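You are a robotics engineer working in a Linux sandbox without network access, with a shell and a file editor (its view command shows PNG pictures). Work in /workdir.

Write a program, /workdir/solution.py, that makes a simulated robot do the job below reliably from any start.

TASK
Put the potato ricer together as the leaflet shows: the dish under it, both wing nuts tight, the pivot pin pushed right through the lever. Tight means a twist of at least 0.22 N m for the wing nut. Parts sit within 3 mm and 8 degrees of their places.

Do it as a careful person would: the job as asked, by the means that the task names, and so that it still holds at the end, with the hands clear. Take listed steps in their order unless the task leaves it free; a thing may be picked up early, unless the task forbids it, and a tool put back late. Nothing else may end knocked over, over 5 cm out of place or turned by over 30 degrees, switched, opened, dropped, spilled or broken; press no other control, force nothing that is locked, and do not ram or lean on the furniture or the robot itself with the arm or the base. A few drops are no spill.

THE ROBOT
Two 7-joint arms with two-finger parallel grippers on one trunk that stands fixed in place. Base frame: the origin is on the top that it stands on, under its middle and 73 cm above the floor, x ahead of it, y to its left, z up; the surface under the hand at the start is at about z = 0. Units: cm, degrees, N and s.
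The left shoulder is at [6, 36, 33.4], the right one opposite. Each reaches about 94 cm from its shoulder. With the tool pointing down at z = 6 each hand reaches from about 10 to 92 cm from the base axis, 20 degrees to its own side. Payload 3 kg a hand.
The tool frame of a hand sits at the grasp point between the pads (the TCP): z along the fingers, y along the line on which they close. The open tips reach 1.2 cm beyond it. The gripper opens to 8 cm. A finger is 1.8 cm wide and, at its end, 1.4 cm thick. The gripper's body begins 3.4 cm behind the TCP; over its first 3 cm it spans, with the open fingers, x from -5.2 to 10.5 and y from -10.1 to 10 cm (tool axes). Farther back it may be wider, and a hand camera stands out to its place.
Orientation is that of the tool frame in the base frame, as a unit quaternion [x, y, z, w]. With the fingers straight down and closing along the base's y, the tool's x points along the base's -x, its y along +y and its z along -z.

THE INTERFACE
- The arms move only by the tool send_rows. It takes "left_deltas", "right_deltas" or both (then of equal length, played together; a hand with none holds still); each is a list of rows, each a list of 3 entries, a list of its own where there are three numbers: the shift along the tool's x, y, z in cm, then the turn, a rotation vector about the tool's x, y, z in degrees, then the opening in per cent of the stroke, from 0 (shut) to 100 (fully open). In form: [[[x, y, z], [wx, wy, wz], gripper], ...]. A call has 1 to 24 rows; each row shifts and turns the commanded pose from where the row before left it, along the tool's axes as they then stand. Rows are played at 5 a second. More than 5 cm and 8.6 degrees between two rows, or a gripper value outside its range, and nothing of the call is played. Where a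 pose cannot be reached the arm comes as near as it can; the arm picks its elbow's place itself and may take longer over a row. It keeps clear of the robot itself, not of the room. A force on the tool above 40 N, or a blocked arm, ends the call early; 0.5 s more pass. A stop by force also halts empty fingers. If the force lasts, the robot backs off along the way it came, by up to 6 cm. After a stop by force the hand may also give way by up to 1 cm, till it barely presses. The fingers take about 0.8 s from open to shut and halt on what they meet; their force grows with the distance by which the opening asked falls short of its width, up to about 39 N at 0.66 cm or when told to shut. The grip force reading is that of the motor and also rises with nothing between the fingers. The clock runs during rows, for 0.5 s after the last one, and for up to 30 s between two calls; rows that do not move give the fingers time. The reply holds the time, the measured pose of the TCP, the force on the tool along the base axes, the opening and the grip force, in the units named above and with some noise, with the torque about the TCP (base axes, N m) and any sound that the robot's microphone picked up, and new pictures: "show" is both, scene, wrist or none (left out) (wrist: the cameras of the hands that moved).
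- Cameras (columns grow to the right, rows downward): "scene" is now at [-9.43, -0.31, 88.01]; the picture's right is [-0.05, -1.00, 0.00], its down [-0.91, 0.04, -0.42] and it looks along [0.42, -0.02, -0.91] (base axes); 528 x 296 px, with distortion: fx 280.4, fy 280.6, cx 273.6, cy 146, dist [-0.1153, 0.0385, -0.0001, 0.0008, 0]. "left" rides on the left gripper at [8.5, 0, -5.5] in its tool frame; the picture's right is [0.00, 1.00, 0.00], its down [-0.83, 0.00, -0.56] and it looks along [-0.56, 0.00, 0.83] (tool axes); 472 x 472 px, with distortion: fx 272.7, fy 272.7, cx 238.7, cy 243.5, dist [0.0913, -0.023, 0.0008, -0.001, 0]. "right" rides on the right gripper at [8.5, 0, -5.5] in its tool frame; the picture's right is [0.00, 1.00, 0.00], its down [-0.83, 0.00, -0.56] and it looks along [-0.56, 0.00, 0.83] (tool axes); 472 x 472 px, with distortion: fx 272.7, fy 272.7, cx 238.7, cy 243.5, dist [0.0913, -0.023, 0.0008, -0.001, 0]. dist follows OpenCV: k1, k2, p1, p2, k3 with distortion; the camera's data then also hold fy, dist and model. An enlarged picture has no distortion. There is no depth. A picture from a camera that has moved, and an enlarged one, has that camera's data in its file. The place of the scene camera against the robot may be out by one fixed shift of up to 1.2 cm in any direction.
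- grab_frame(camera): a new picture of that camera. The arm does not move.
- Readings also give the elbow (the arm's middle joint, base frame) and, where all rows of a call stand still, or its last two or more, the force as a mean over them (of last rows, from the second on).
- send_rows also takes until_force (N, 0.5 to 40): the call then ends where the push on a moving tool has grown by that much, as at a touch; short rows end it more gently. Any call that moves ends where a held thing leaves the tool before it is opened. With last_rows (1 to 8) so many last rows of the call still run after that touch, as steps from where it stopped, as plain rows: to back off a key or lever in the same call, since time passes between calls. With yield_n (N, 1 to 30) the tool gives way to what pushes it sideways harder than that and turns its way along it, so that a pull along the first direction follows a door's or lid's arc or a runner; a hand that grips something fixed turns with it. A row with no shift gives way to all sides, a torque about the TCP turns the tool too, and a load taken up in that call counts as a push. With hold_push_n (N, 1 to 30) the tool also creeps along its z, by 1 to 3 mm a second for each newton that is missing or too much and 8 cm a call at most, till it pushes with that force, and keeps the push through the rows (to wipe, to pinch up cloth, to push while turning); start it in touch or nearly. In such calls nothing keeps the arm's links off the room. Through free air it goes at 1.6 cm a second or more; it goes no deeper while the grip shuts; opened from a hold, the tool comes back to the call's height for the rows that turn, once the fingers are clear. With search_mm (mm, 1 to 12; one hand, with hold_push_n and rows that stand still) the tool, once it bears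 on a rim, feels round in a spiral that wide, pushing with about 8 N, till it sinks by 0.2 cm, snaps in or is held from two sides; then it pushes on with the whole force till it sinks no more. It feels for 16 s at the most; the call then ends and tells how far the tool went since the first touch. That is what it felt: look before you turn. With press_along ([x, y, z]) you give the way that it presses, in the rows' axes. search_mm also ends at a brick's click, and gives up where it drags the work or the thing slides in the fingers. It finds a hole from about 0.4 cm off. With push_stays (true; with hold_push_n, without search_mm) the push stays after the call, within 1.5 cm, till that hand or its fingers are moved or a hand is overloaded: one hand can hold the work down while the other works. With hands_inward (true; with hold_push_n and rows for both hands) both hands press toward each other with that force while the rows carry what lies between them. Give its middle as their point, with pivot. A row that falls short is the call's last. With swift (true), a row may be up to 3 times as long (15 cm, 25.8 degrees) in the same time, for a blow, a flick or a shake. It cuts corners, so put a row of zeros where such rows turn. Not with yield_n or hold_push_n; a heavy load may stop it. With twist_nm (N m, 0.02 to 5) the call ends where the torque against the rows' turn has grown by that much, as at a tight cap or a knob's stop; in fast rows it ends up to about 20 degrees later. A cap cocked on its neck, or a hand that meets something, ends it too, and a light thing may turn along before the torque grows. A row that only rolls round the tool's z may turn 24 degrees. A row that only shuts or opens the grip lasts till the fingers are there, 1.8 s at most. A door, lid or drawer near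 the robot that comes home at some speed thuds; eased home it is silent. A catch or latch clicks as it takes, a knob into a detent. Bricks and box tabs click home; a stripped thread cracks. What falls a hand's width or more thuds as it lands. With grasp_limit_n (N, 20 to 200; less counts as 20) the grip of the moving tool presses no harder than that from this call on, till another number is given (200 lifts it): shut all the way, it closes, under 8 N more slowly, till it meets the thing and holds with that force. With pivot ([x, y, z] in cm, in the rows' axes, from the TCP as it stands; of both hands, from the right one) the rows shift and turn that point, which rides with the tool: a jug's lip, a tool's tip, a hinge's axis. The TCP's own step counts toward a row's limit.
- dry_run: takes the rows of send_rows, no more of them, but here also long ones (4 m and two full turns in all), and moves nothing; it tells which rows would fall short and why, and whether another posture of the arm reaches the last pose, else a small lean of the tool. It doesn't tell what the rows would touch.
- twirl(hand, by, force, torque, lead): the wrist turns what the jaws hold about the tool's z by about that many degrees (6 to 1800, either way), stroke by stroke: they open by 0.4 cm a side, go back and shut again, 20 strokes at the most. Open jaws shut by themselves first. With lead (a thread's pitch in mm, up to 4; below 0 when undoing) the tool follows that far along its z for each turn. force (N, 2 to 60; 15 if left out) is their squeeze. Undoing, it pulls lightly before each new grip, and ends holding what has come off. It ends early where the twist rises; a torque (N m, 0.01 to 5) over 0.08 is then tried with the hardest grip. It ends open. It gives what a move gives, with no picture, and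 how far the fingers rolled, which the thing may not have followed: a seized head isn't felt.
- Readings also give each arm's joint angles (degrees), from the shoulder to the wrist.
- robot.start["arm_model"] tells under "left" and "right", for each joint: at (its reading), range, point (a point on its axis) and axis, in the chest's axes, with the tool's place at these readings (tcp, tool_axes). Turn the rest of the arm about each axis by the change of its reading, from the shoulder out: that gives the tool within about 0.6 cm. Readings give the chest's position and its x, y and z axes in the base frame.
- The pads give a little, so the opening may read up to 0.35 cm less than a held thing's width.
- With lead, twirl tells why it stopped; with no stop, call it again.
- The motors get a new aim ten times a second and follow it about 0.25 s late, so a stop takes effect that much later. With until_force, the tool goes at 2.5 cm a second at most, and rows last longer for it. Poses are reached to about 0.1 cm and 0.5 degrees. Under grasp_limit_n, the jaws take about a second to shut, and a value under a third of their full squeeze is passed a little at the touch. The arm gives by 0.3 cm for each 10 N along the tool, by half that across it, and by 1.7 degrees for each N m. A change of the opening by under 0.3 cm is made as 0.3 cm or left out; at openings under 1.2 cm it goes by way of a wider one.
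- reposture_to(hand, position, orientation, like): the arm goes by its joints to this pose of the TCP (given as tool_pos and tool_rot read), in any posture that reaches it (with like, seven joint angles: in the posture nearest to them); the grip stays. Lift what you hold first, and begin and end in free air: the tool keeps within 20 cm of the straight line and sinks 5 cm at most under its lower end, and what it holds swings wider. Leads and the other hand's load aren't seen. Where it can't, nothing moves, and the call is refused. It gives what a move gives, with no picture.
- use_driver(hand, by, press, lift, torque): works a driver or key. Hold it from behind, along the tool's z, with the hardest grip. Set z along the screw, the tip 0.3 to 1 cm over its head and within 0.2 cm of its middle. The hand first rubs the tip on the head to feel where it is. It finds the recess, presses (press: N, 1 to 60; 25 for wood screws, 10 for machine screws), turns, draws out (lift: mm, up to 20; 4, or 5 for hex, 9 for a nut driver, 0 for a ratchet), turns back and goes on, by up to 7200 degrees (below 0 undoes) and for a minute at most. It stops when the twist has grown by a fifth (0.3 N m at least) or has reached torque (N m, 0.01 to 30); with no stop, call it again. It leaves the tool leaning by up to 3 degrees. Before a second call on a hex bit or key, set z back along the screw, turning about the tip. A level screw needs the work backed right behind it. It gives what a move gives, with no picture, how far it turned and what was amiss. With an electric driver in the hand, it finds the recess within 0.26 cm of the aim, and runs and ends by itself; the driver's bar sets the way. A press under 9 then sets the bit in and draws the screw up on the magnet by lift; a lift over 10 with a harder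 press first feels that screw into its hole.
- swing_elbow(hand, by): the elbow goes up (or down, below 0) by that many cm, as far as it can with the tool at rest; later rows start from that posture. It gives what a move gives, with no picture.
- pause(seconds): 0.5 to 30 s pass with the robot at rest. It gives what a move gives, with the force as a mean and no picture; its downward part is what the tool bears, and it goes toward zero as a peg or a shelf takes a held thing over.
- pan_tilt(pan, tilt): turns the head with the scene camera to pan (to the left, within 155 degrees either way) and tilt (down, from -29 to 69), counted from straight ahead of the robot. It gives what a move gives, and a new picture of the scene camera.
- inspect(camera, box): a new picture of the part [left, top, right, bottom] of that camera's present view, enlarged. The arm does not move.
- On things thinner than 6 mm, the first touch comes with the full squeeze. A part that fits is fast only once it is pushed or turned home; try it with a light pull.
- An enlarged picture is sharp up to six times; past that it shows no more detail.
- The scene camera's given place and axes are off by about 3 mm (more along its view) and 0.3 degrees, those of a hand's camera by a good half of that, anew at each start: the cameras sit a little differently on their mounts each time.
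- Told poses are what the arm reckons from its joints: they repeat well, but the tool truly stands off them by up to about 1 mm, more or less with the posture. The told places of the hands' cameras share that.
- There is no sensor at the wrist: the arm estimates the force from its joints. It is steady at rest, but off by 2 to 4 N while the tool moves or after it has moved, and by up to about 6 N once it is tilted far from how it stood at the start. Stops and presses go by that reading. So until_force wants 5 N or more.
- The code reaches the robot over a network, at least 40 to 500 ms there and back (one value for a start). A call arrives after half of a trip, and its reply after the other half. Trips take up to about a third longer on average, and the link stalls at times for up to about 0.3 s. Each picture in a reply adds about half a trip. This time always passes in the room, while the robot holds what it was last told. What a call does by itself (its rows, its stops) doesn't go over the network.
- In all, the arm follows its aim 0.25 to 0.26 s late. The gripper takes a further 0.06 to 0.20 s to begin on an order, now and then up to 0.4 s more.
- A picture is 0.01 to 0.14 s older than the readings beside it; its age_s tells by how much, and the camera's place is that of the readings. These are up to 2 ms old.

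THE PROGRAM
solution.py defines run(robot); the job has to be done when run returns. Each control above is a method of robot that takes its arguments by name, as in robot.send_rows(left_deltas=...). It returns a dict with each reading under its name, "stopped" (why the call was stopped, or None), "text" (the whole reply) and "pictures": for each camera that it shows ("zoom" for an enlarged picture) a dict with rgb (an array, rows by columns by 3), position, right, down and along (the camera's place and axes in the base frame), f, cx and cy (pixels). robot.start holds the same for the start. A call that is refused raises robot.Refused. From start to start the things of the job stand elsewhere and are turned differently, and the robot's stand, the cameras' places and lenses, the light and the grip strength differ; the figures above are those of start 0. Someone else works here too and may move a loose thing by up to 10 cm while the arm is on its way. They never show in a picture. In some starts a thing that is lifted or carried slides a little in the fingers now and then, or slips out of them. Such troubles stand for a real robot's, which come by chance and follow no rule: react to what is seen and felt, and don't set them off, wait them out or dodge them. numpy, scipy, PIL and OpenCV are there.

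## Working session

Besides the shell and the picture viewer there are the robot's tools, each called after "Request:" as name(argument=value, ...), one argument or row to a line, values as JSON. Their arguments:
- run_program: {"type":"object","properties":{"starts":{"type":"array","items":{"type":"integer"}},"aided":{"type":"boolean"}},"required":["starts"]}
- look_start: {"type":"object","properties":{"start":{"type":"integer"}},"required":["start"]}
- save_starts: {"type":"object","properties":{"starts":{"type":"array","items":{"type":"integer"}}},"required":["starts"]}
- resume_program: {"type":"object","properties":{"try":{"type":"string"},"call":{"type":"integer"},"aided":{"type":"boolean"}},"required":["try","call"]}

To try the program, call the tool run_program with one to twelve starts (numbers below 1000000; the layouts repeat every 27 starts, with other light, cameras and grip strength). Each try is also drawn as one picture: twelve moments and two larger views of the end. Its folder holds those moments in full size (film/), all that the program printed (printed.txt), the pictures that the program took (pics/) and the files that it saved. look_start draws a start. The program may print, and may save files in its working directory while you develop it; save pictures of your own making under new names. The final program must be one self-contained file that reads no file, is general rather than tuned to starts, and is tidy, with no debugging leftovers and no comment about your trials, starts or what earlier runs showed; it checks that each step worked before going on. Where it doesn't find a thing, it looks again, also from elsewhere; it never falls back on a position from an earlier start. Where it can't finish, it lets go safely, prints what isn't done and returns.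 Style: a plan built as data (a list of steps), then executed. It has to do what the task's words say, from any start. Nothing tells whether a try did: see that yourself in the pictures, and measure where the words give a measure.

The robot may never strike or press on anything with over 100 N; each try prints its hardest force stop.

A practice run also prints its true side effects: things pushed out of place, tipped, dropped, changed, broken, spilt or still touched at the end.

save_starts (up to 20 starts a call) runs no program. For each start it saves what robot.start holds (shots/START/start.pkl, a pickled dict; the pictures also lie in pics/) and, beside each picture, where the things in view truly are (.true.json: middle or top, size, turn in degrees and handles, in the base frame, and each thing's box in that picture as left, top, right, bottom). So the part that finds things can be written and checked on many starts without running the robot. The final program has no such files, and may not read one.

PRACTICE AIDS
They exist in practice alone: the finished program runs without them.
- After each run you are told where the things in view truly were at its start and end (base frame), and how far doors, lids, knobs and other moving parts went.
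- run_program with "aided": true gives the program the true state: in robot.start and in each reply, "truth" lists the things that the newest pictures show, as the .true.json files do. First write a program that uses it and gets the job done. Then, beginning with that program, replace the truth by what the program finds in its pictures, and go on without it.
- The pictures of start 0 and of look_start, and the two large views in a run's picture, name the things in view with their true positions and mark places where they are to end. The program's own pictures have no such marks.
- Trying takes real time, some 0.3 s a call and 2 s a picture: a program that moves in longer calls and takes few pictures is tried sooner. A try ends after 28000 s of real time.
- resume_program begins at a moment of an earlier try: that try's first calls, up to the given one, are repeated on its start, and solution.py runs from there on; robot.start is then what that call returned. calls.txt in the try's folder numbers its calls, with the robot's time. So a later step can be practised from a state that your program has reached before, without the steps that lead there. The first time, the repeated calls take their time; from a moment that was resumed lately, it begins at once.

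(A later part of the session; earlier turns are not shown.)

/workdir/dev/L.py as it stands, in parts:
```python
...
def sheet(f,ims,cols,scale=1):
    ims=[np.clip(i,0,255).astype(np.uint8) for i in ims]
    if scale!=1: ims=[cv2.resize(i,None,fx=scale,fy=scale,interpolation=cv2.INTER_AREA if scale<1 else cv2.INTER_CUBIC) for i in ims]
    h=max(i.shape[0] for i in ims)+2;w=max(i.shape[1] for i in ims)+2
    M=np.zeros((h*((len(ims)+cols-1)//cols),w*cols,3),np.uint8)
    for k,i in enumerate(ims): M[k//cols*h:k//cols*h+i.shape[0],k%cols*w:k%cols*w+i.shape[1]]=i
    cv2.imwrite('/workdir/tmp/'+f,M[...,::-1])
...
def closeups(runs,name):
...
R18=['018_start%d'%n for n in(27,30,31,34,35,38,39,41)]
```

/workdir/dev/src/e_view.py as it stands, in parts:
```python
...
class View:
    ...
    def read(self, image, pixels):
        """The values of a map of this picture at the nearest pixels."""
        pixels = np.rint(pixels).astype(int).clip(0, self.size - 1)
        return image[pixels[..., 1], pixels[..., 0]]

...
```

```bash
cd /workdir; cat dev/src/e_view.py dev/src/g_robot.py
```

```text
# ---------------------------------------------------------------- pictures

class View:
    """A picture, its camera, and what of the robot stands in its way."""

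    def __init__(self, picture, pose=None, balls=np.zeros((0, 4)), hand=()):
        self.rgb = picture["rgb"].astype(np.float32)
        axes = np.array([picture[key] for key in ("right", "down", "along")]).T
        self.pose = frame(picture["position"], axes) if pose is None else pose
        self.focus = np.array([picture["f"], picture.get("fy", picture["f"])])
        self.centre = np.array([picture["cx"], picture["cy"]])
        self.distortion = picture.get("dist")
        self.size = np.array(self.rgb.shape[1::-1])
        self.blank = self.rgb.max(-1) < 0
        self.balls, self.hand = balls, hand
        self.maps = {}

    @property
    def eye(self):
        return self.pose[:3, 3]

    def scale(self, point):
        """Pixels to the cm at a point."""
        return self.focus[0] / max(1.0, (point - self.eye) @ self.pose[:3, 2])

    def project(self, points):
        local = (points - self.eye) @ self.pose[:3, :3]
        slopes = local[..., :2] / np.maximum(local[..., 2:], 1e-3)
        if self.distortion is not None:
            square = np.minimum((slopes ** 2).sum(-1, keepdims=True), 2.5)
            slopes = slopes * (1 + self.distortion[0] * square + self.distortion[1] * square ** 2)
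        return self.centre + self.focus * slopes

    def read(self, image, pixels):
        """The values of a map of this picture at the nearest pixels."""
        pixels = np.rint(pixels).astype(int).clip(0, self.size - 1)
        return image[pixels[..., 1], pixels[..., 0]]

    def sample(self, pixels):
        pixels = pixels.astype(np.float32)
        return cv2.remap(self.rgb, pixels[..., 0], pixels[..., 1], cv2.INTER_LINEAR, borderMode=cv2.BORDER_REPLICATE)

    def shows(self, points, things=()):
        """Which points lie in the picture, with neither the robot nor one of the things before them."""
        pixels = self.project(points)
        seen = ((pixels >= 3) & (pixels <= self.size - 4)).all(-1) & ~self.read(self.blank, pixels)
        rays = self.eye - points
        for x, y, z, radius in self.balls:
            share = ((((x, y, z) - points) * rays).sum(-1) / (rays ** 2).sum(-1)).clip(0, 1)
            seen &= length(points + share[:, None] * rays - (x, y, z)) > radius
        seen &= ~touches(self.hand, points, rays, 0)
        for thing in things:
            seen &= ~touches(thing.model.shapes, carry(inverse(thing.pose), points), rays @ thing.pose[:3, :3], -0.02)
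        return seen

    def grain(self, blur):
        """The direction of the edge at each pixel as a complex number of twice its angle, near 0 where there is none."""
        blur = max(0.8, round(2 * blur) / 2)
        if blur not in self.maps:
            smooth = cv2.GaussianBlur(self.rgb, (0, 0), 0.6 + 0.3 * blur)
            slope = cv2.Sobel(smooth, cv2.CV_32F, 1, 0) + 1j * cv2.Sobel(smooth, cv2.CV_32F, 0, 1)
            power = (np.abs(slope) ** 2).sum(-1)
            floor = 5 * np.median(power[~self.blank][::7]) + 100
            grain = ((slope ** 2).sum(-1) / (power + floor) * ~self.blank).astype(np.complex64)
            self.maps[blur] = cv2.GaussianBlur(grain.real, (0, 0), 0.6 * blur) + 1j * cv2.GaussianBlur(
                grain.imag, (0, 0), 0.6 * blur)
        return self.maps[blur]


def plan_view(tiles, low, high, scale):
    """Pictures taken from one place, joined into one that looks straight down on the table from there."""
    eye = tiles[0].eye
    columns, rows = np.arange(high[1], low[1], -1 / scale), np.arange(high[0], low[0], -1 / scale)
    view = View(dict(rgb=np.zeros((len(rows), len(columns), 3)), position=eye, right=-Y, down=-X, along=-Z,
                     f=scale * eye[2], cx=(high[1] - eye[1]) * scale, cy=(high[0] - eye[0]) * scale),
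                balls=tiles[0].balls, hand=tiles[0].hand)
    weights = np.zeros(view.blank.shape, np.float32)
    for tile in tiles:
        tile_lens, own_lens = (np.array([[each.focus[0], 0, each.centre[0]], [0, each.focus[1], each.centre[1]], Z])
                               for each in (tile, view))
        warp = tile_lens @ tile.pose[:3, :3].T @ view.pose[:3, :3] @ np.linalg.inv(own_lens)
        pixels = grid(*(np.arange(size) for size in tile.blank.shape)).reshape(*tile.blank.shape, 2)
        ramp = np.minimum(pixels, np.array(tile.blank.shape) - 1 - pixels).min(-1).clip(0, 25).astype(np.float32)
        rgb, weight = (cv2.warpPerspective(image, warp, tuple(view.size), flags=cv2.INTER_LINEAR | cv2.WARP_INVERSE_MAP)
                       for image in (tile.rgb, ramp))
        shared = (weights > 0) & (weight > 0)
        if shared.sum() > 200:
            rgb *= np.median(view.rgb[shared] / weights[shared, None] / (rgb[shared] + 0.5), axis=0)
        view.rgb += weight[..., None] * rgb
        weights += weight
    view.rgb /= np.maximum(weights, 1e-6)[..., None]
    view.blank = cv2.dilate(np.uint8(weights == 0), np.ones((7, 7))) > 0
    return view


# ---------------------------------------------------------------- fitting a part to a picture

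class Outline:
    """The edges of a thing that a picture can show."""

    def __init__(self, view, thing, others=(), spacing=5):
        self.view = view
        self.scale = view.scale(carry(thing.pose, thing.model.middle))
        points, directions = thing.model.edges(carry(inverse(thing.pose), view.eye), max(0.1, spacing / self.scale))
        seen = view.shows(carry(thing.pose, points), [each for each in others if each is not thing])
        self.points, self.directions = points[seen], directions[seen]
        self.share = seen.sum() / max(1, len(seen))

    def project(self, pose):
        """Pixels, unit normals and weights of the edge points; edges that run along the view count little."""
        pixels = self.view.project(carry(pose, self.points))
        along = (self.view.project(carry(pose, self.points + 0.01 * self.directions)) - pixels) / 0.01
        return pixels, unit(along)[:, ::-1] * (1, -1), np.minimum(1, length(along) / self.scale)

    def agreement(self, pose, blur=1.0, shifts=np.zeros((1, 3))):
        """How well the picture's edges follow the outline, from 0 to 1, for each shift of the pose."""
        _, normals, weights = self.project(pose)
        pixels = self.view.project(carry(pose, self.points) + shifts[:, None])
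        found = self.view.read(self.view.grain(blur), pixels)
        return (found @ (weights * (normals[:, 0] - 1j * normals[:, 1]) ** 2)).real / max(weights.sum(), 1e-6)

    def search(self, pose, reach, angle):
        """The best pose within a shift and a turn in the part's own plane."""
        radius = length(self.points[:, :2]).max()
        while True:
            step = max(reach / 7, 1.2 / self.scale)
            offsets = grid(*[np.arange(-np.ceil(reach / step), np.ceil(reach / step) + 1) * step] * 2, [0])
            offsets = offsets[length(offsets) <= reach + step / 2]
            shifts = offsets @ pose[:3, :3].T
            count = int(min(6, np.radians(angle) * radius / step + 0.5))
            turned = [pose @ turn(Z, yaw) for yaw in np.linspace(-angle, angle, 2 * count + 1) * (count > 0)]
            scores = np.array([self.agreement(each, 0.7 * step * self.scale, shifts) for each in turned])
            which, where = np.unravel_index(scores.argmax(), scores.shape)
            pose = frame(shifts[where]) @ turned[which]
            if step < max(0.08, 2.5 / self.scale):
                return pose
            reach, angle = 1.5 * step, angle / max(count, 1)

    def crossings(self, pose, stride):
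        """Where the picture has edges across each edge point, in cm, and how clear they are."""
        pixels, normals, weights = self.project(pose)
        across = np.arange(-9, 10)[:, None] * stride * self.scale * normals[:, None]
        profile = sum(self.view.sample(pixels[:, None] + across + side * normals[:, None, ::-1] * (1, -1))
                      for side in (-2, -1, 0, 1, 2)) / 5
        slope = length(profile[:, 2:] - profile[:, :-2])
        before, here, after = slope[:, :-2], slope[:, 1:-1], slope[:, 2:]
        places = np.arange(-7, 8) + ((after - before) / np.maximum(4 * here - 2 * before - 2 * after, 1e-6)).clip(-0.5, 0.5)
        floor = 3 * np.percentile(slope, 25) + 2
        clear = here ** 2 / (here ** 2 + floor ** 2) * np.sqrt(here / (here.max(1, keepdims=True) + 1e-6))
        rates = np.array([((self.view.project(carry(pose @ twist(0.01 * step), self.points)) - pixels) * normals).sum(1)
                          for step in np.eye(6)]).T / 0.01 / self.scale
        return places * stride, clear * ((here >= before) & (here > after)), weights, rates

    def refine(self, pose, expected, doubt):
        """The pose that fits best, given the standard deviations of the expected one; also its information matrix."""
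        stride = max(0.018, 0.7 / self.scale)
        prior = np.diag(1 / np.square(doubt))
        for widths in ((5, 4, 3, 3), (3, 2.5, 2, 2, 1.6, 1.6)):
            places, clear, weights, rates = self.crossings(pose, stride)
            offset, step = untwist(inverse(expected) @ pose), np.zeros(6)
            for width in widths:
                votes = clear * np.exp(-0.5 * ((places - (rates @ step)[:, None]) / (width * stride)) ** 2)
                total = votes.sum(1) + 1e-9
                trust = weights * total / (total + 0.15) * 15 / len(weights) / (1.5 * stride) ** 2
                information = rates.T @ (trust[:, None] * rates)
                step = np.linalg.solve(information + prior,
                                       rates.T @ (trust * (votes * places).sum(1) / total) - prior @ offset)
            pose = pose @ twist(step)
        return pose, information


# ---------------------------------------------------------------- the robot

class Body:
    """The link to the robot, with its latest readings."""

    def __init__(self, robot, room):
        self.robot, self.room = robot, room
        self.readings = {}
        self.note(robot.start)
        self.lenses = dict(robot.start["pictures"])

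    def note(self, reply):
        self.readings.update(reply)
        self.room.joints = {side: np.array(self.readings[side + "_joint angles"]) for side in SIDES}

    def call(self, control, **arguments):
        try:
            reply = getattr(self.robot, control)(**arguments)
        except self.robot.Refused as refusal:
            raise Trouble(f"{control} was refused: {refusal}") from refusal
        self.note(reply)
        return reply

    def zoom(self, camera, pixels):
        """An enlarged picture of the part of a camera's view that holds these pixels."""
        size = np.array(self.lenses[camera]["rgb"].shape[1::-1])
        low, high = pixels.min(0).clip(0, size), pixels.max(0).clip(0, size)
        span = size * np.clip(((high - low) / size).max(), 1 / 6, 1)
        corner = np.clip((low + high - span) / 2, 0, size - span)
        box = np.r_[corner, corner + span].round().astype(int).tolist()
        return self.call("inspect", camera=camera, box=box)["pictures"]["zoom"]


class Arm:
    """One arm with its gripper and camera."""

    def __init__(self, body, side):
        self.body, self.room, self.side = body, body.room, side
        self.opening = FULL_OPENING
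        self.mount = MOUNT
        self.held, self.hold = None, None

    def reading(self, name):
        return self.body.readings[f"{self.side}_{name}"]

    @property
    def pose(self):
        return frame(self.reading("tool_pos"), Rotation.from_quat(self.reading("tool_rot")).as_matrix())

    @property
    def joints(self):
        return self.room.joints[self.side]

    @property
    def width(self):
        return self.reading("gripper_width")

    def row(self, step=np.zeros(6)):
        return [step[:3].tolist(), step[3:].tolist(), 100 * float(self.opening) / FULL_OPENING]

    def rows(self, start, end, stride):
        size, angle = apart(start, end)
        count = max(1, int(np.ceil(max(size / stride, angle / 8))))
        poses = [between(start, end, index / count) for index in range(count + 1)]
        return [self.row(untwist(inverse(first) @ second)) for first, second in zip(poses, poses[1:])]

    def send(self, rows, **options):
        """Play rows; tells whether they were stopped."""
        for first in range(0, len(rows), 24):
            reply = self.body.call("send_rows", **{self.side + "_deltas": rows[first:first + 24]}, **options)
            if reply["stopped"]:
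                break
        if self.held:
            self.held.pose = self.pose @ self.hold
        return bool(reply["stopped"])

    def attempt(self, *goals, stride=4.0, **options):
        """Go through goals in straight lines; tells whether the tool got there unhindered."""
        poses = [self.pose, *goals]
        stopped = self.send([row for leg in zip(poses, poses[1:]) for row in self.rows(*leg, stride)], **options)
        size, angle = apart(self.pose, goals[-1])
        return not stopped and size < 0.4 and angle < 2.5

    def move(self, *goals, **options):
        if not self.attempt(*goals, **options):
            raise Trouble(f"the {self.side} hand was held up")

    def grip(self, opening, **options):
        self.opening = opening
        self.send([self.row()], **options)

    def swing(self, joints):
        """Go to a posture through free air."""
        load = carry(self.hold, self.held.model.cloud[::8]) if self.held else np.zeros((0, 3))
        if np.abs(joints - self.joints).max() < 1:
            return
        space = Space(self.room, self.side, [self.held], other_rests=False)
        for posture in space.route(self.joints, joints, load):
            pose = tool_pose(self.side, posture)
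            reply = self.body.call("reposture_to", hand=self.side, position=pose[:3, 3].tolist(), like=posture.tolist(),
                                   orientation=Rotation.from_matrix(pose[:3, :3]).as_quat().tolist())
            if self.held:
                self.held.pose = self.pose @ self.hold
            if reply["stopped"] or apart(self.pose, pose)[0] > 1.5:
                raise Trouble(f"the {self.side} arm was held up")

    def look(self, points):
        """A picture by the hand's camera, enlarged to these points."""
        wide = View(self.body.lenses[self.side], self.pose @ self.mount)
        picture = self.body.zoom(self.side, wide.project(points))
        return View(picture, wide.pose)
```

```bash
cd /workdir; cat dev/rec.py dev/d1.py dev/L.py dev/build.sh dev/fake.py
```

```text
# ==== DEV ONLY ====
import pickle, time as _time, traceback
_dbg=open('dbg.txt','w'); _print=print
def print(*a,**k):
    k.pop('file',None); _print(*a,file=_dbg,flush=True,**k)
np.set_printoptions(precision=2, suppress=True, linewidth=200)
NAMES={'ricer stand':'stand','mash dish':'dish','spacer tube':'spacer','ricer cradle':'cradle','ricing sieve':'sieve','ricer barrel':'barrel','ricer plunger':'plunger','ricer bridge':'bridge','ricer lever':'lever','pivot pin':'pin','wing nut':'nut','ricer leaflet':'leaflet'}
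def true_pose(t):
    n=NAMES[t['name']]; c=t['centre']; P=flat(c[0],c[1],t['yaw'],t['foot_top_z'][0])
    return P@{'bridge':shift(0,-0.3),'pin':shift(0.1),'leaflet':turn(Z,0)@shift(0,-9.65)}.get(n,np.eye(4))
class Rec:
    def __init__(s,robot):
        s.tag=''; s.r=robot; s.start=robot.start; s.Refused=robot.Refused; s.log=[]; s.truth=[]; s.add('start',{},robot.start); s.tag=''
    def add(s,name,kw,r):
        e={k:v for k,v in r.items() if k!='pictures'}
        e['pictures']={c:{k:(cv2.imencode('.png',v)[1] if k=='rgb' else v) for k,v in p.items()} for c,p in (r.get('pictures') or {}).items()}
        s.log.append((name,kw,e,getattr(s,'tag','')))
        for t in r.get('truth') or []:
            if t['name'] not in NAMES: continue
            same=[u for u in s.truth if u['name']==t['name']]
            if t['name'] in('spacer tube','wing nut'):
                same.sort(key=lambda u:length(np.subtract(u['centre'],t['centre'])))
                if len(same)<2 and same and length(np.subtract(same[0]['centre'],t['centre']))>1: same=[]
            if same: s.truth.remove(same[0])
            s.truth.append(t)
    def __getattr__(s,name):
        def f(**kw):
            try: r=getattr(s.r,name)(**kw)
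            except s.Refused as e:
                s.log.append((name,kw,{'refused':str(e)},s.tag)); print('   #%d REFUSED'%(len(s.log)-1),name,e); raise
            s.add(name,kw,r)
            odd=[l for l in r.get('text','').split('\n') if not l.startswith(('left_','right_','chest','head pan','time','right joints','left joints','stops so far','taken','stopped in')) and l.strip() and 'of its own' not in l]
            if r.get('stopped') or odd: print('   #%d'%(len(s.log)-1),name,(r.get('stopped') or '')[:90],'|'.join(odd)[:200])
            return r
        return f
    def save(s): pickle.dump(s.log,open('log.pkl','wb'))
def sync(rec,room):
    room.things=[Thing(NAMES[t['name']],true_pose(t)) for t in rec.truth]
def run(robot):
    rec=Rec(robot)
    try: work(rec)
    except Exception: traceback.print_exc(file=__import__('sys').stdout)
    rec.save()
def work(rec):
    room=Room(); body=Body(rec,room); arms={s:Arm(body,s) for s in SIDES}
    for s,a in arms.items():
        out=(a.pose[:3,3]-SHOULDER*MIRROR[s])*(1,1,0)
        up=shift(z=40-a.pose[2,3])@a.pose
        a.move(up,frame(unit(out)*min(0,45-length(out)))@up)
    for s in sorted(SIDES,key=lambda s:abs(arms[s].pose[1,3])): arms[s].swing(REST); print(s,arms[s].joints,body.readings['time'])
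    body.lenses['scene']=body.call('pan_tilt',pan=0,tilt=64)['pictures']['scene']
    wide=View(body.lenses['scene'])
    pix=wide.project(grid([-6,70],[-85,85],[0]));lo=pix.min(0).clip(0);hi=np.minimum(pix.max(0),wide.size);lo[1]=max(0,wide.project(np.array([72,0,28.]))[1])
    span=wide.size*wide.focus[0]/850
    rec.tag='scene'
    nx,ny=np.ceil((hi-lo)/span/0.95).astype(int)
    for x in np.linspace(lo[0],hi[0]-span[0],nx):
        for y in np.linspace(lo[1],hi[1]-span[1],ny): body.zoom('scene',np.array([[x,y],[x,y]+span]))
    print('tiles',nx,ny,body.readings['time']); sync(rec,room)
    for s,a in arms.items():
        sg=MIRROR[s][1]; sp=Space(room,s); target=np.array([16,-58*sg,0.]); best=None
        for yaw in range(0,360,30):
          for az in (0,-30,30,-60,-90):
            for back in (12,20):
              eye=target+[back*np.cos(np.radians(az)),sg*back*np.sin(np.radians(az)),42]
              al=unit(target-eye); r=unit(np.cross(al,rotation(Z,yaw)@X)); T=frame(eye,np.array([r,np.cross(al,r),al]).T)@inverse(MOUNT)
              f=sp.follow([T],8,REST)
              if f and (best is None or f[0]<best[0]): best=f+(yaw,az,back)
        if not best: print('no lookout',s); continue
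        print('lookout',s,best); a.swing(best[1][0]); rec.tag='lookout'
        for dx,dy in grid([-1,1],[-1,1]): body.zoom(s,np.array([[236,236],[236+dx*190,236+dy*190]])-np.array([dx,dy])*6)
        a.swing(REST); sync(rec,room)
    for t in room.things: print(t.name,t.pose[:2,3],round(yaw_of(t.pose)))
    for s,a in arms.items():
        for t in sorted(room.things,key=lambda t:t.pose[1,3]):
            if t.name=='leaflet': continue
            d={k:length(t.pose[:2,3]-(SHOULDER*MIRROR[k])[:2]) for k in SIDES}
            if min(d,key=lambda k:abs(d[k]-52))!=s: continue
            sp=Space(room,s); h=t.model.high[2]+(4 if t.name=='stand' else 9); opts=[]
            for yaw in range(0,360,30):
                T=flat(*t.pose[:2,3],yaw,max(h,13))@DOWN; f=sp.follow([T],5,a.joints)
                if f: opts.append((f[0],yaw,f[1][0]))
            if not opts: print('no look',t.name,s); continue
            opts.sort(key=lambda o:o[0]); use=[opts[0]]+[o for o in opts if abs((o[1]-opts[0][1]+180)%360-180)>=90][:1]
            for c,yaw,q in use:
                t0=body.readings['time']
                try: a.swing(q)
                except Trouble as e: print('TROUBLE',t.name,e); continue
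                rec.tag=t.name; pts=t.cloud(); a.look(np.vstack([pts+[1,1,0],pts-[1,1,0],pts+[1,-1,0],pts-[1,-1,0]]))
                print('look',s,t.name,round(c,1),yaw,q.round(),(a.joints-q).round(),round(body.readings['time']-t0,1))
        a.swing(REST)
"""offline helpers: loads the sources into this namespace"""
import glob,pickle,sys,time,os
for _f in sorted(glob.glob('/workdir/dev/src/*.py')): exec(compile(open(_f).read(),_f,'exec'))
np.set_printoptions(precision=2, suppress=True, linewidth=200)
_r=open('/workdir/dev/rec.py').read(); exec(_r[_r.index('NAMES='):_r.index('class Rec')])
def load(run):
    log=pickle.load(open(f'/workdir/runs/{run}/log.pkl','rb')); st={}
    out=[]
    for i,(name,kw,e,tag) in enumerate(log):
        st={**st,**{k:v for k,v in e.items() if k!='pictures'}}
        out.append(dict(i=i,name=name,kw=kw,tag=tag,state=st,reply=e))
    return out
def picture(c,cam=None):
    ps=c['reply']['pictures']; p=dict(ps[cam] if cam else list(ps.values())[0]); p['rgb']=cv2.imdecode(p['rgb'],1); return p
def toolpose(c,h): return frame(c['state'][h+'_tool_pos'],Rotation.from_quat(c['state'][h+'_tool_rot']).as_matrix())
def truth(log):
    T={}
    for c in log:
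        for t in c['reply'].get('truth') or []: T[(t['name'],round(t['centre'][0]/2),round(t['centre'][1]/2))]=t
    return [Thing(NAMES[t['name']],true_pose(t)) for t in T.values() if t['name'] in NAMES]
def sheet(f,ims,cols,scale=1):
    ims=[np.clip(i,0,255).astype(np.uint8) for i in ims]
    if scale!=1: ims=[cv2.resize(i,None,fx=scale,fy=scale,interpolation=cv2.INTER_AREA if scale<1 else cv2.INTER_CUBIC) for i in ims]
    h=max(i.shape[0] for i in ims)+2;w=max(i.shape[1] for i in ims)+2
    M=np.zeros((h*((len(ims)+cols-1)//cols),w*cols,3),np.uint8)
    for k,i in enumerate(ims): M[k//cols*h:k//cols*h+i.shape[0],k%cols*w:k%cols*w+i.shape[1]]=i
    cv2.imwrite('/workdir/tmp/'+f,M[...,::-1])
def draw(view,things,im=None,col=(0,255,0),step=.15,scale=1):
    if im is None: im=cv2.resize(np.clip(255*(view.rgb/255)**.8,0,255).astype(np.uint8),None,fx=scale,fy=scale,interpolation=cv2.INTER_CUBIC)
    for t in things:
        P,D=t.model.edges(carry(inverse(t.pose),view.eye),step)
        for x,y in (view.project(carry(t.pose,P))+.5)*scale-.5:
            if 0<=x<im.shape[1]-1 and 0<=y<im.shape[0]-1: im[int(round(y)),int(round(x))]=col
    return im
def closeups(runs,name):
    out=[]
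    for run in runs:
        log=load(run); T=truth(log)
        for c in log:
            if c['tag']==name and c['name']=='inspect':
                v=View(picture(c)); h=c['kw']['camera']; v.tool=toolpose(c,h); v.side=h; v.run=run
                t=min([t for t in T if t.name==name],key=lambda t:length(t.pose[:2,3]-v.tool[:2,3]))
                v.hand=[block(*b,pose=v.tool) for b in finger_boxes(8)]
                out.append((v,Thing(name,t.pose.copy()),[o for o in T if o is not t]))
    return out
def quickfit(v,t,others,reach=.5,doubt=(1,1,.1,.1,.1,5)):
    P0=t.pose; o=Outline(v,t,others); t.pose=o.search(P0,reach,2 if t.model.symmetry else 0)
    o=Outline(v,t,others); t.pose,I=o.refine(t.pose,P0,np.array(doubt)); return o,untwist(inverse(P0)@t.pose)
R18=['018_start%d'%n for n in(27,30,31,34,35,38,39,41)]
cd /workdir; cat dev/src/*.py "$@" > solution.py; python3 -m py_compile solution.py && wc -l solution.py
"""kinematic stand-in for the robot, for planner tests"""
import pickle,json,glob,numpy as np
def load(): 
    G={}; exec(compile(open('/workdir/solution.py').read(),'solution.py','exec'),G); return G
class Refused(Exception): pass
class Fake:
    Refused=Refused
    def __init__(s,G,n):
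        s.G=G; s.start=pickle.load(open(f'/workdir/shots/{n}/start.pkl','rb')); T={}
        for f in sorted(glob.glob(f'/workdir/shots/{n}/pics/*.true.json')):
            for t in json.load(open(f))['things']: T[(t['name'],tuple(t['centre']))]=t
        s.start['truth']=list(T.values()); s.q={h:np.array(s.start[h+'_joint angles']) for h in('left','right')}; s.t=0; s.w={'left':8,'right':8}
    def reply(s):
        r=dict(time=s.t,stopped=None,text='',pictures={'zoom':s.start['pictures']['left'],'scene':s.start['pictures']['scene']})
        for h,q in s.q.items():
            T=s.G['tool_pose'](h,q); r.update({h+'_tool_pos':T[:3,3].tolist(),h+'_tool_rot':s.G['Rotation'].from_matrix(T[:3,:3]).as_quat().tolist(),h+'_joint angles':q.tolist(),h+'_gripper_width':s.w[h]})
        return r
    def send_rows(s,**kw):
        for h in s.q:
            T=s.G['tool_pose'](h,s.q[h])
            for row in kw.get(h+'_deltas',[]):
                T=T@s.G['twist'](np.r_[row[0],row[1]]); Q=s.G['postures'](h,T,s.q[h][6]+np.arange(-30,30,.25)); s.t+=.2; s.w[h]=row[2]*.08
                if len(Q): s.q[h]=Q[np.linalg.norm(Q-s.q[h],axis=1).argmin()]
        s.t+=.8; return s.reply()
    def reposture_to(s,hand,like,**kw):
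        s.t+=1+np.abs(s.q[hand]-like).max()/40; s.q[hand]=np.array(like); return s.reply()
    def __getattr__(s,n): return lambda **kw:s.reply()
```

```bash
cd /workdir; ls runs tmp; ls runs/018_start27 runs/005_start0; ls runs/005_start0/pics | head -50; cat shots/5/pics/000_scene.true.json | head -c 2500
```

```text
runs:
003_start1
004_start15
005_start0
006_start7
007_start7
008_start7
009_start7
010_start7
011_start7
012_start11
013_start11
014_start10
015_start1
015_start2
015_start3
015_start4
015_start5
015_start6
016_start11
017_start11
018_start27
018_start30
018_start31
018_start34
018_start35
018_start38
018_start39
018_start41

tmp:
a.png
all_a.png
b.png
log.pkl
m1.png
m2.png
m3.png
runs/005_start0:
calls.txt
film
film.png
log.pkl
pics
printed.txt
solution.py

runs/018_start27:
calls.txt
film
film.png
log.pkl
pics
printed.txt
solution.py
000_left.json
000_left.png
000_right.json
000_right.png
000_scene.json
000_scene.png
006_zoom.json
006_zoom.png
011_zoom.json
011_zoom.png
016_zoom.json
016_zoom.png
021_zoom.json
021_zoom.png
026_zoom.json
026_zoom.png
031_zoom.json
031_zoom.png
036_zoom.json
036_zoom.png
041_zoom.json
041_zoom.png
046_zoom.json
046_zoom.png
051_zoom.json
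051_zoom.png
055_zoom.json
055_zoom.png
060_zoom.json
060_zoom.png
065_zoom.json
065_zoom.png
070_zoom.json
070_zoom.png
075_zoom.json
075_zoom.png
{"time_s": 0.0, "things": [{"name": "ricer stand", "centre": [27.5, -22.0, 9.2], "size": [19.0, 11.5, 18.4], "yaw": -79.0, "tilt": 0, "foot_top_z": [0.0, 18.4], "box": [266, 111, 317, 162]}, {"name": "mash dish", "centre": [11.6, -16.2, 2.2], "size": [10.0, 10.0, 4.3], "yaw": -115.0, "tilt": 0, "foot_top_z": [0.0, 4.3], "box": [278, 164, 305, 190]}, {"name": "spacer tube", "centre": [17.2, 0.0, 2.8], "size": [2.4, 2.3, 5.5], "yaw": -72.0, "tilt": 0, "foot_top_z": [0.0, 5.5], "box": [243, 172, 251, 182]}, {"name": "spacer tube", "centre": [22.6, 7.4, 2.8], "size": [2.4, 2.3, 5.5], "yaw": -63.0, "tilt": 0, "foot_top_z": [0.0, 5.5], "box": [221, 164, 230, 174]}, {"name": "ricer cradle", "centre": [36.2, -0.5, 0.5], "size": [16.8, 9.6, 1.0], "yaw": -92.0, "tilt": 0, "foot_top_z": [0.0, 1.0], "box": [218, 127, 257, 148]}, {"name": "ricing sieve", "centre": [41.3, -14.6, 1.0], "size": [8.0, 8.0, 2.0], "yaw": -90.0, "tilt": 0, "foot_top_z": [0.0, 2.0], "box": [257, 109, 275, 127]}, {"name": "ricer barrel", "centre": [41.4, -27.3, 3.0], "size": [7.3, 7.3, 6.0], "yaw": -101.0, "tilt": 0, "foot_top_z": [0.0, 6.0], "box": [285, 98, 302, 119]}, {"name": "ricer plunger", "centre": [40.8, -38.2, 5.5], "size": [6.5, 6.5, 10.9], "yaw": -89.0, "tilt": 0, "foot_top_z": [0.0, 10.9], "box": [308, 91, 323, 113]}, {"name": "ricer bridge", "centre": [23.6, -45.0, 2.4], "size": [17.0, 12.1, 4.8], "yaw": -82.0, "tilt": 0, "foot_top_z": [0.0, 4.8], "box": [326, 119, 359, 143]}, {"name": "ricer lever", "centre": [27.6, -60.7, 0.9], "size": [2.6, 19.9, 1.8], "yaw": -106.0, "tilt": 0, "foot_top_z": [0.0, 1.9], "box": [366, 99, 375, 124]}, {"name": "pivot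 pin", "centre": [36.7, -47.8, 1.0], "size": [4.6, 2.0, 2.0], "yaw": -89.0, "tilt": 0, "foot_top_z": [0.0, 2.0], "box": [334, 105, 343, 111]}, {"name": "wing nut", "centre": [24.9, 14.9, 1.0], "size": [3.6, 1.9, 2.0], "yaw": -52.0, "tilt": 0, "foot_top_z": [0.0, 2.0], "box": [203, 166, 210, 174]}, {"name": "wing nut", "centre": [42.7, -50.3, 1.0], "size": [3.6, 1.9, 2.0], "yaw": -76.0, "tilt": 0, "foot_top_z": [0.0, 2.0]}, {"name": "ricer leaflet", "centre": [58.3, -20.8, 13.3], "size": [42.0, 19.3, 26.5], "yaw": -87.0, "tilt": 0, "foot_top_z": [0.0, 26.5], "box": [209, 23, 316, 116]}]}
```

View /workdir/tmp/a.png

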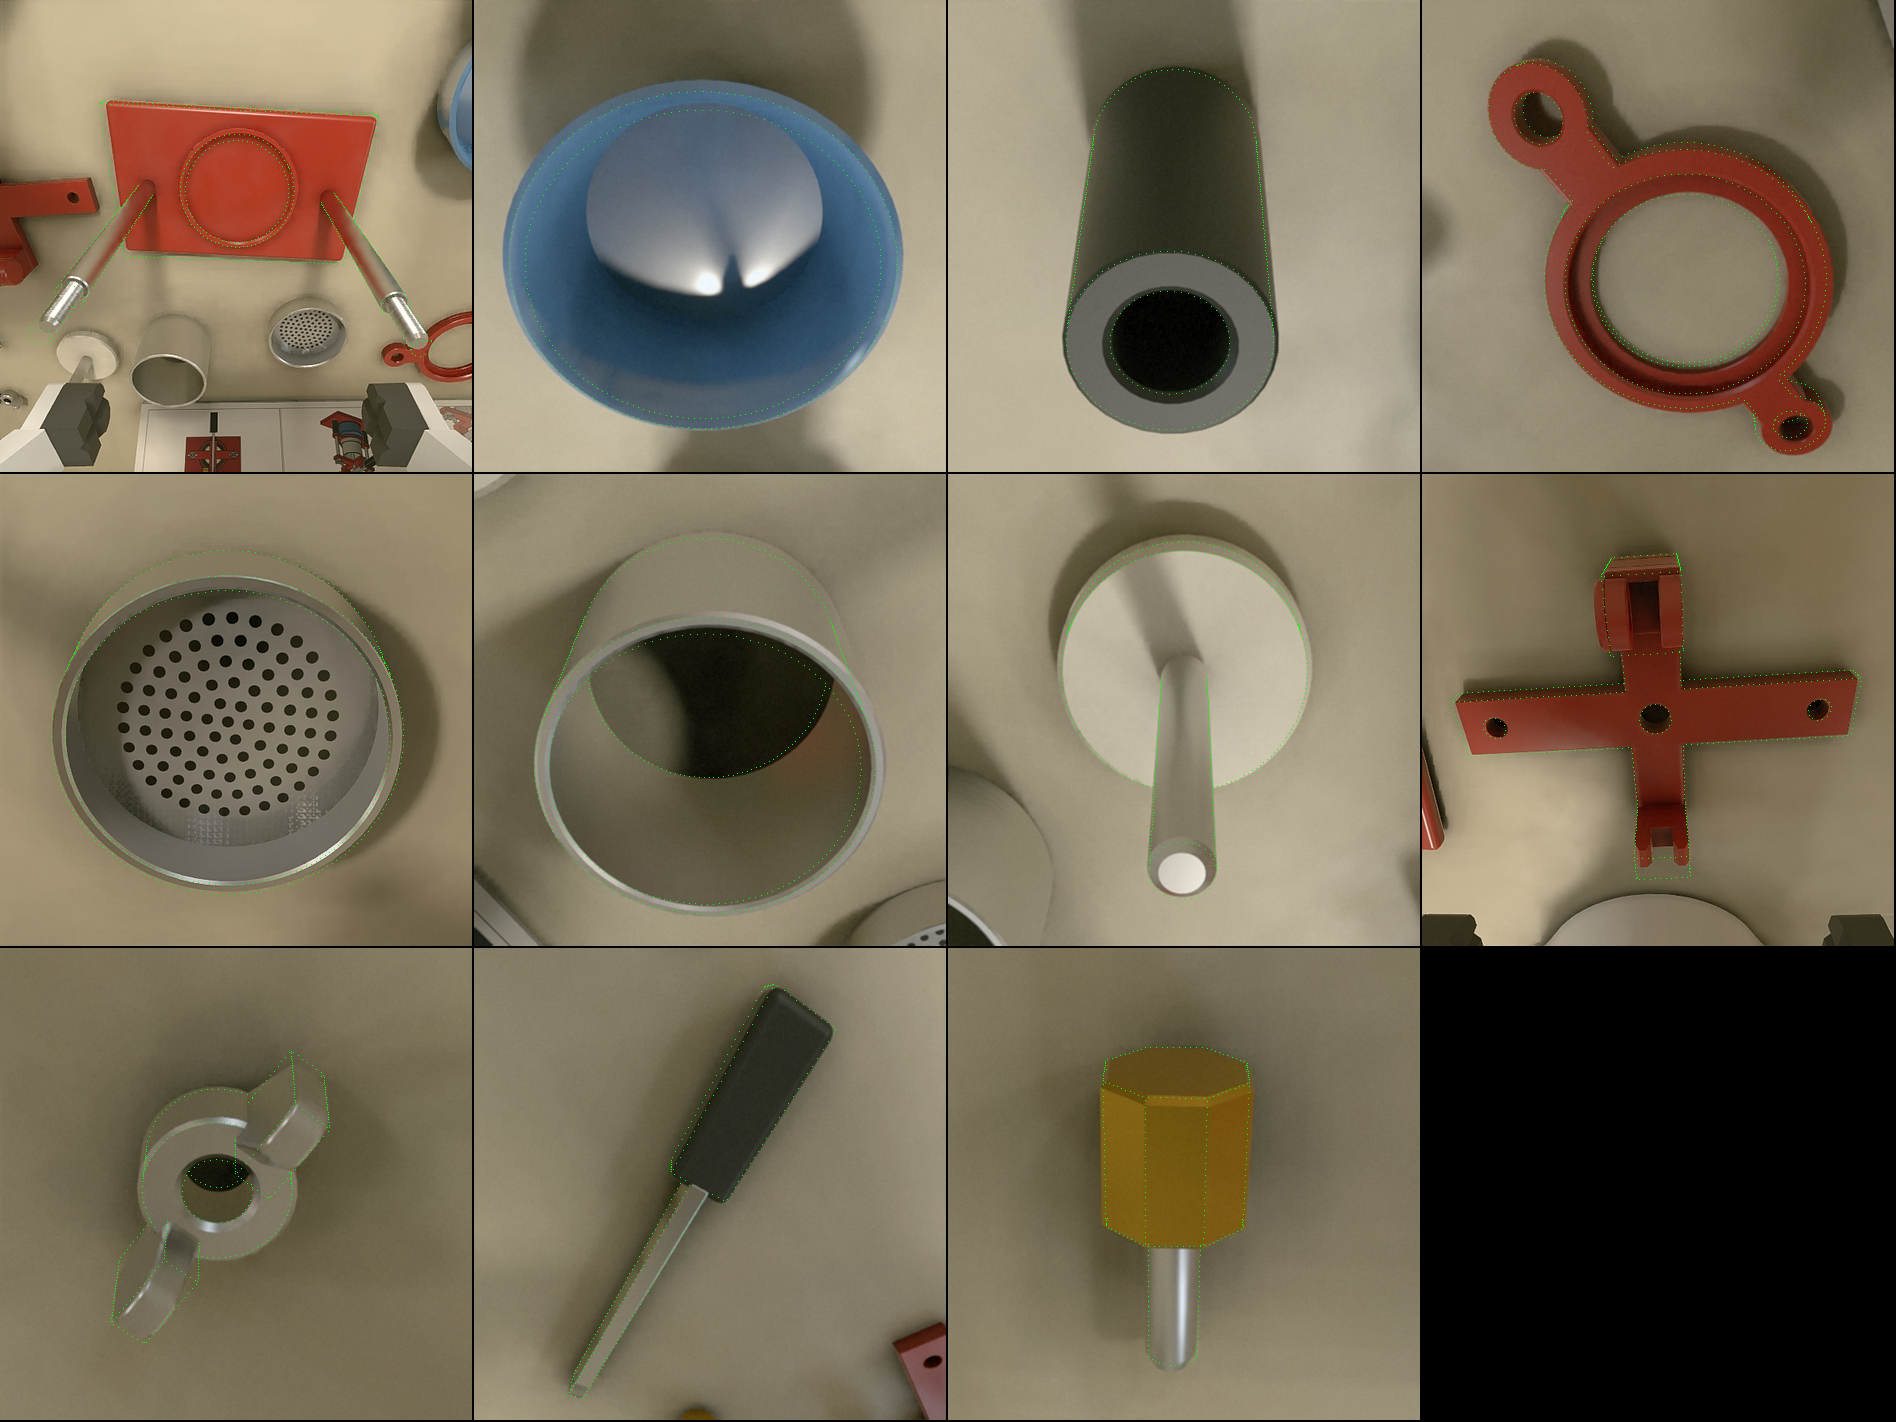

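```bash
cd /workdir; cat > tmp/v1.py <<'E'
exec(open('/workdir/dev/L.py').read())
ims=[]
for v,t,o in closeups(R18[:6],'bridge'):
    ims.append(255*(v.rgb/255)**.7)
sheet('a.png',ims[:12],4)
ims=[]
for v,t,o in closeups(R18[:6],'lever'):
    ims.append(255*(v.rgb/255)**.7)
sheet('b.png',ims[:12],4)
E
python3 tmp/v1.py
```

```text
(no output)
```

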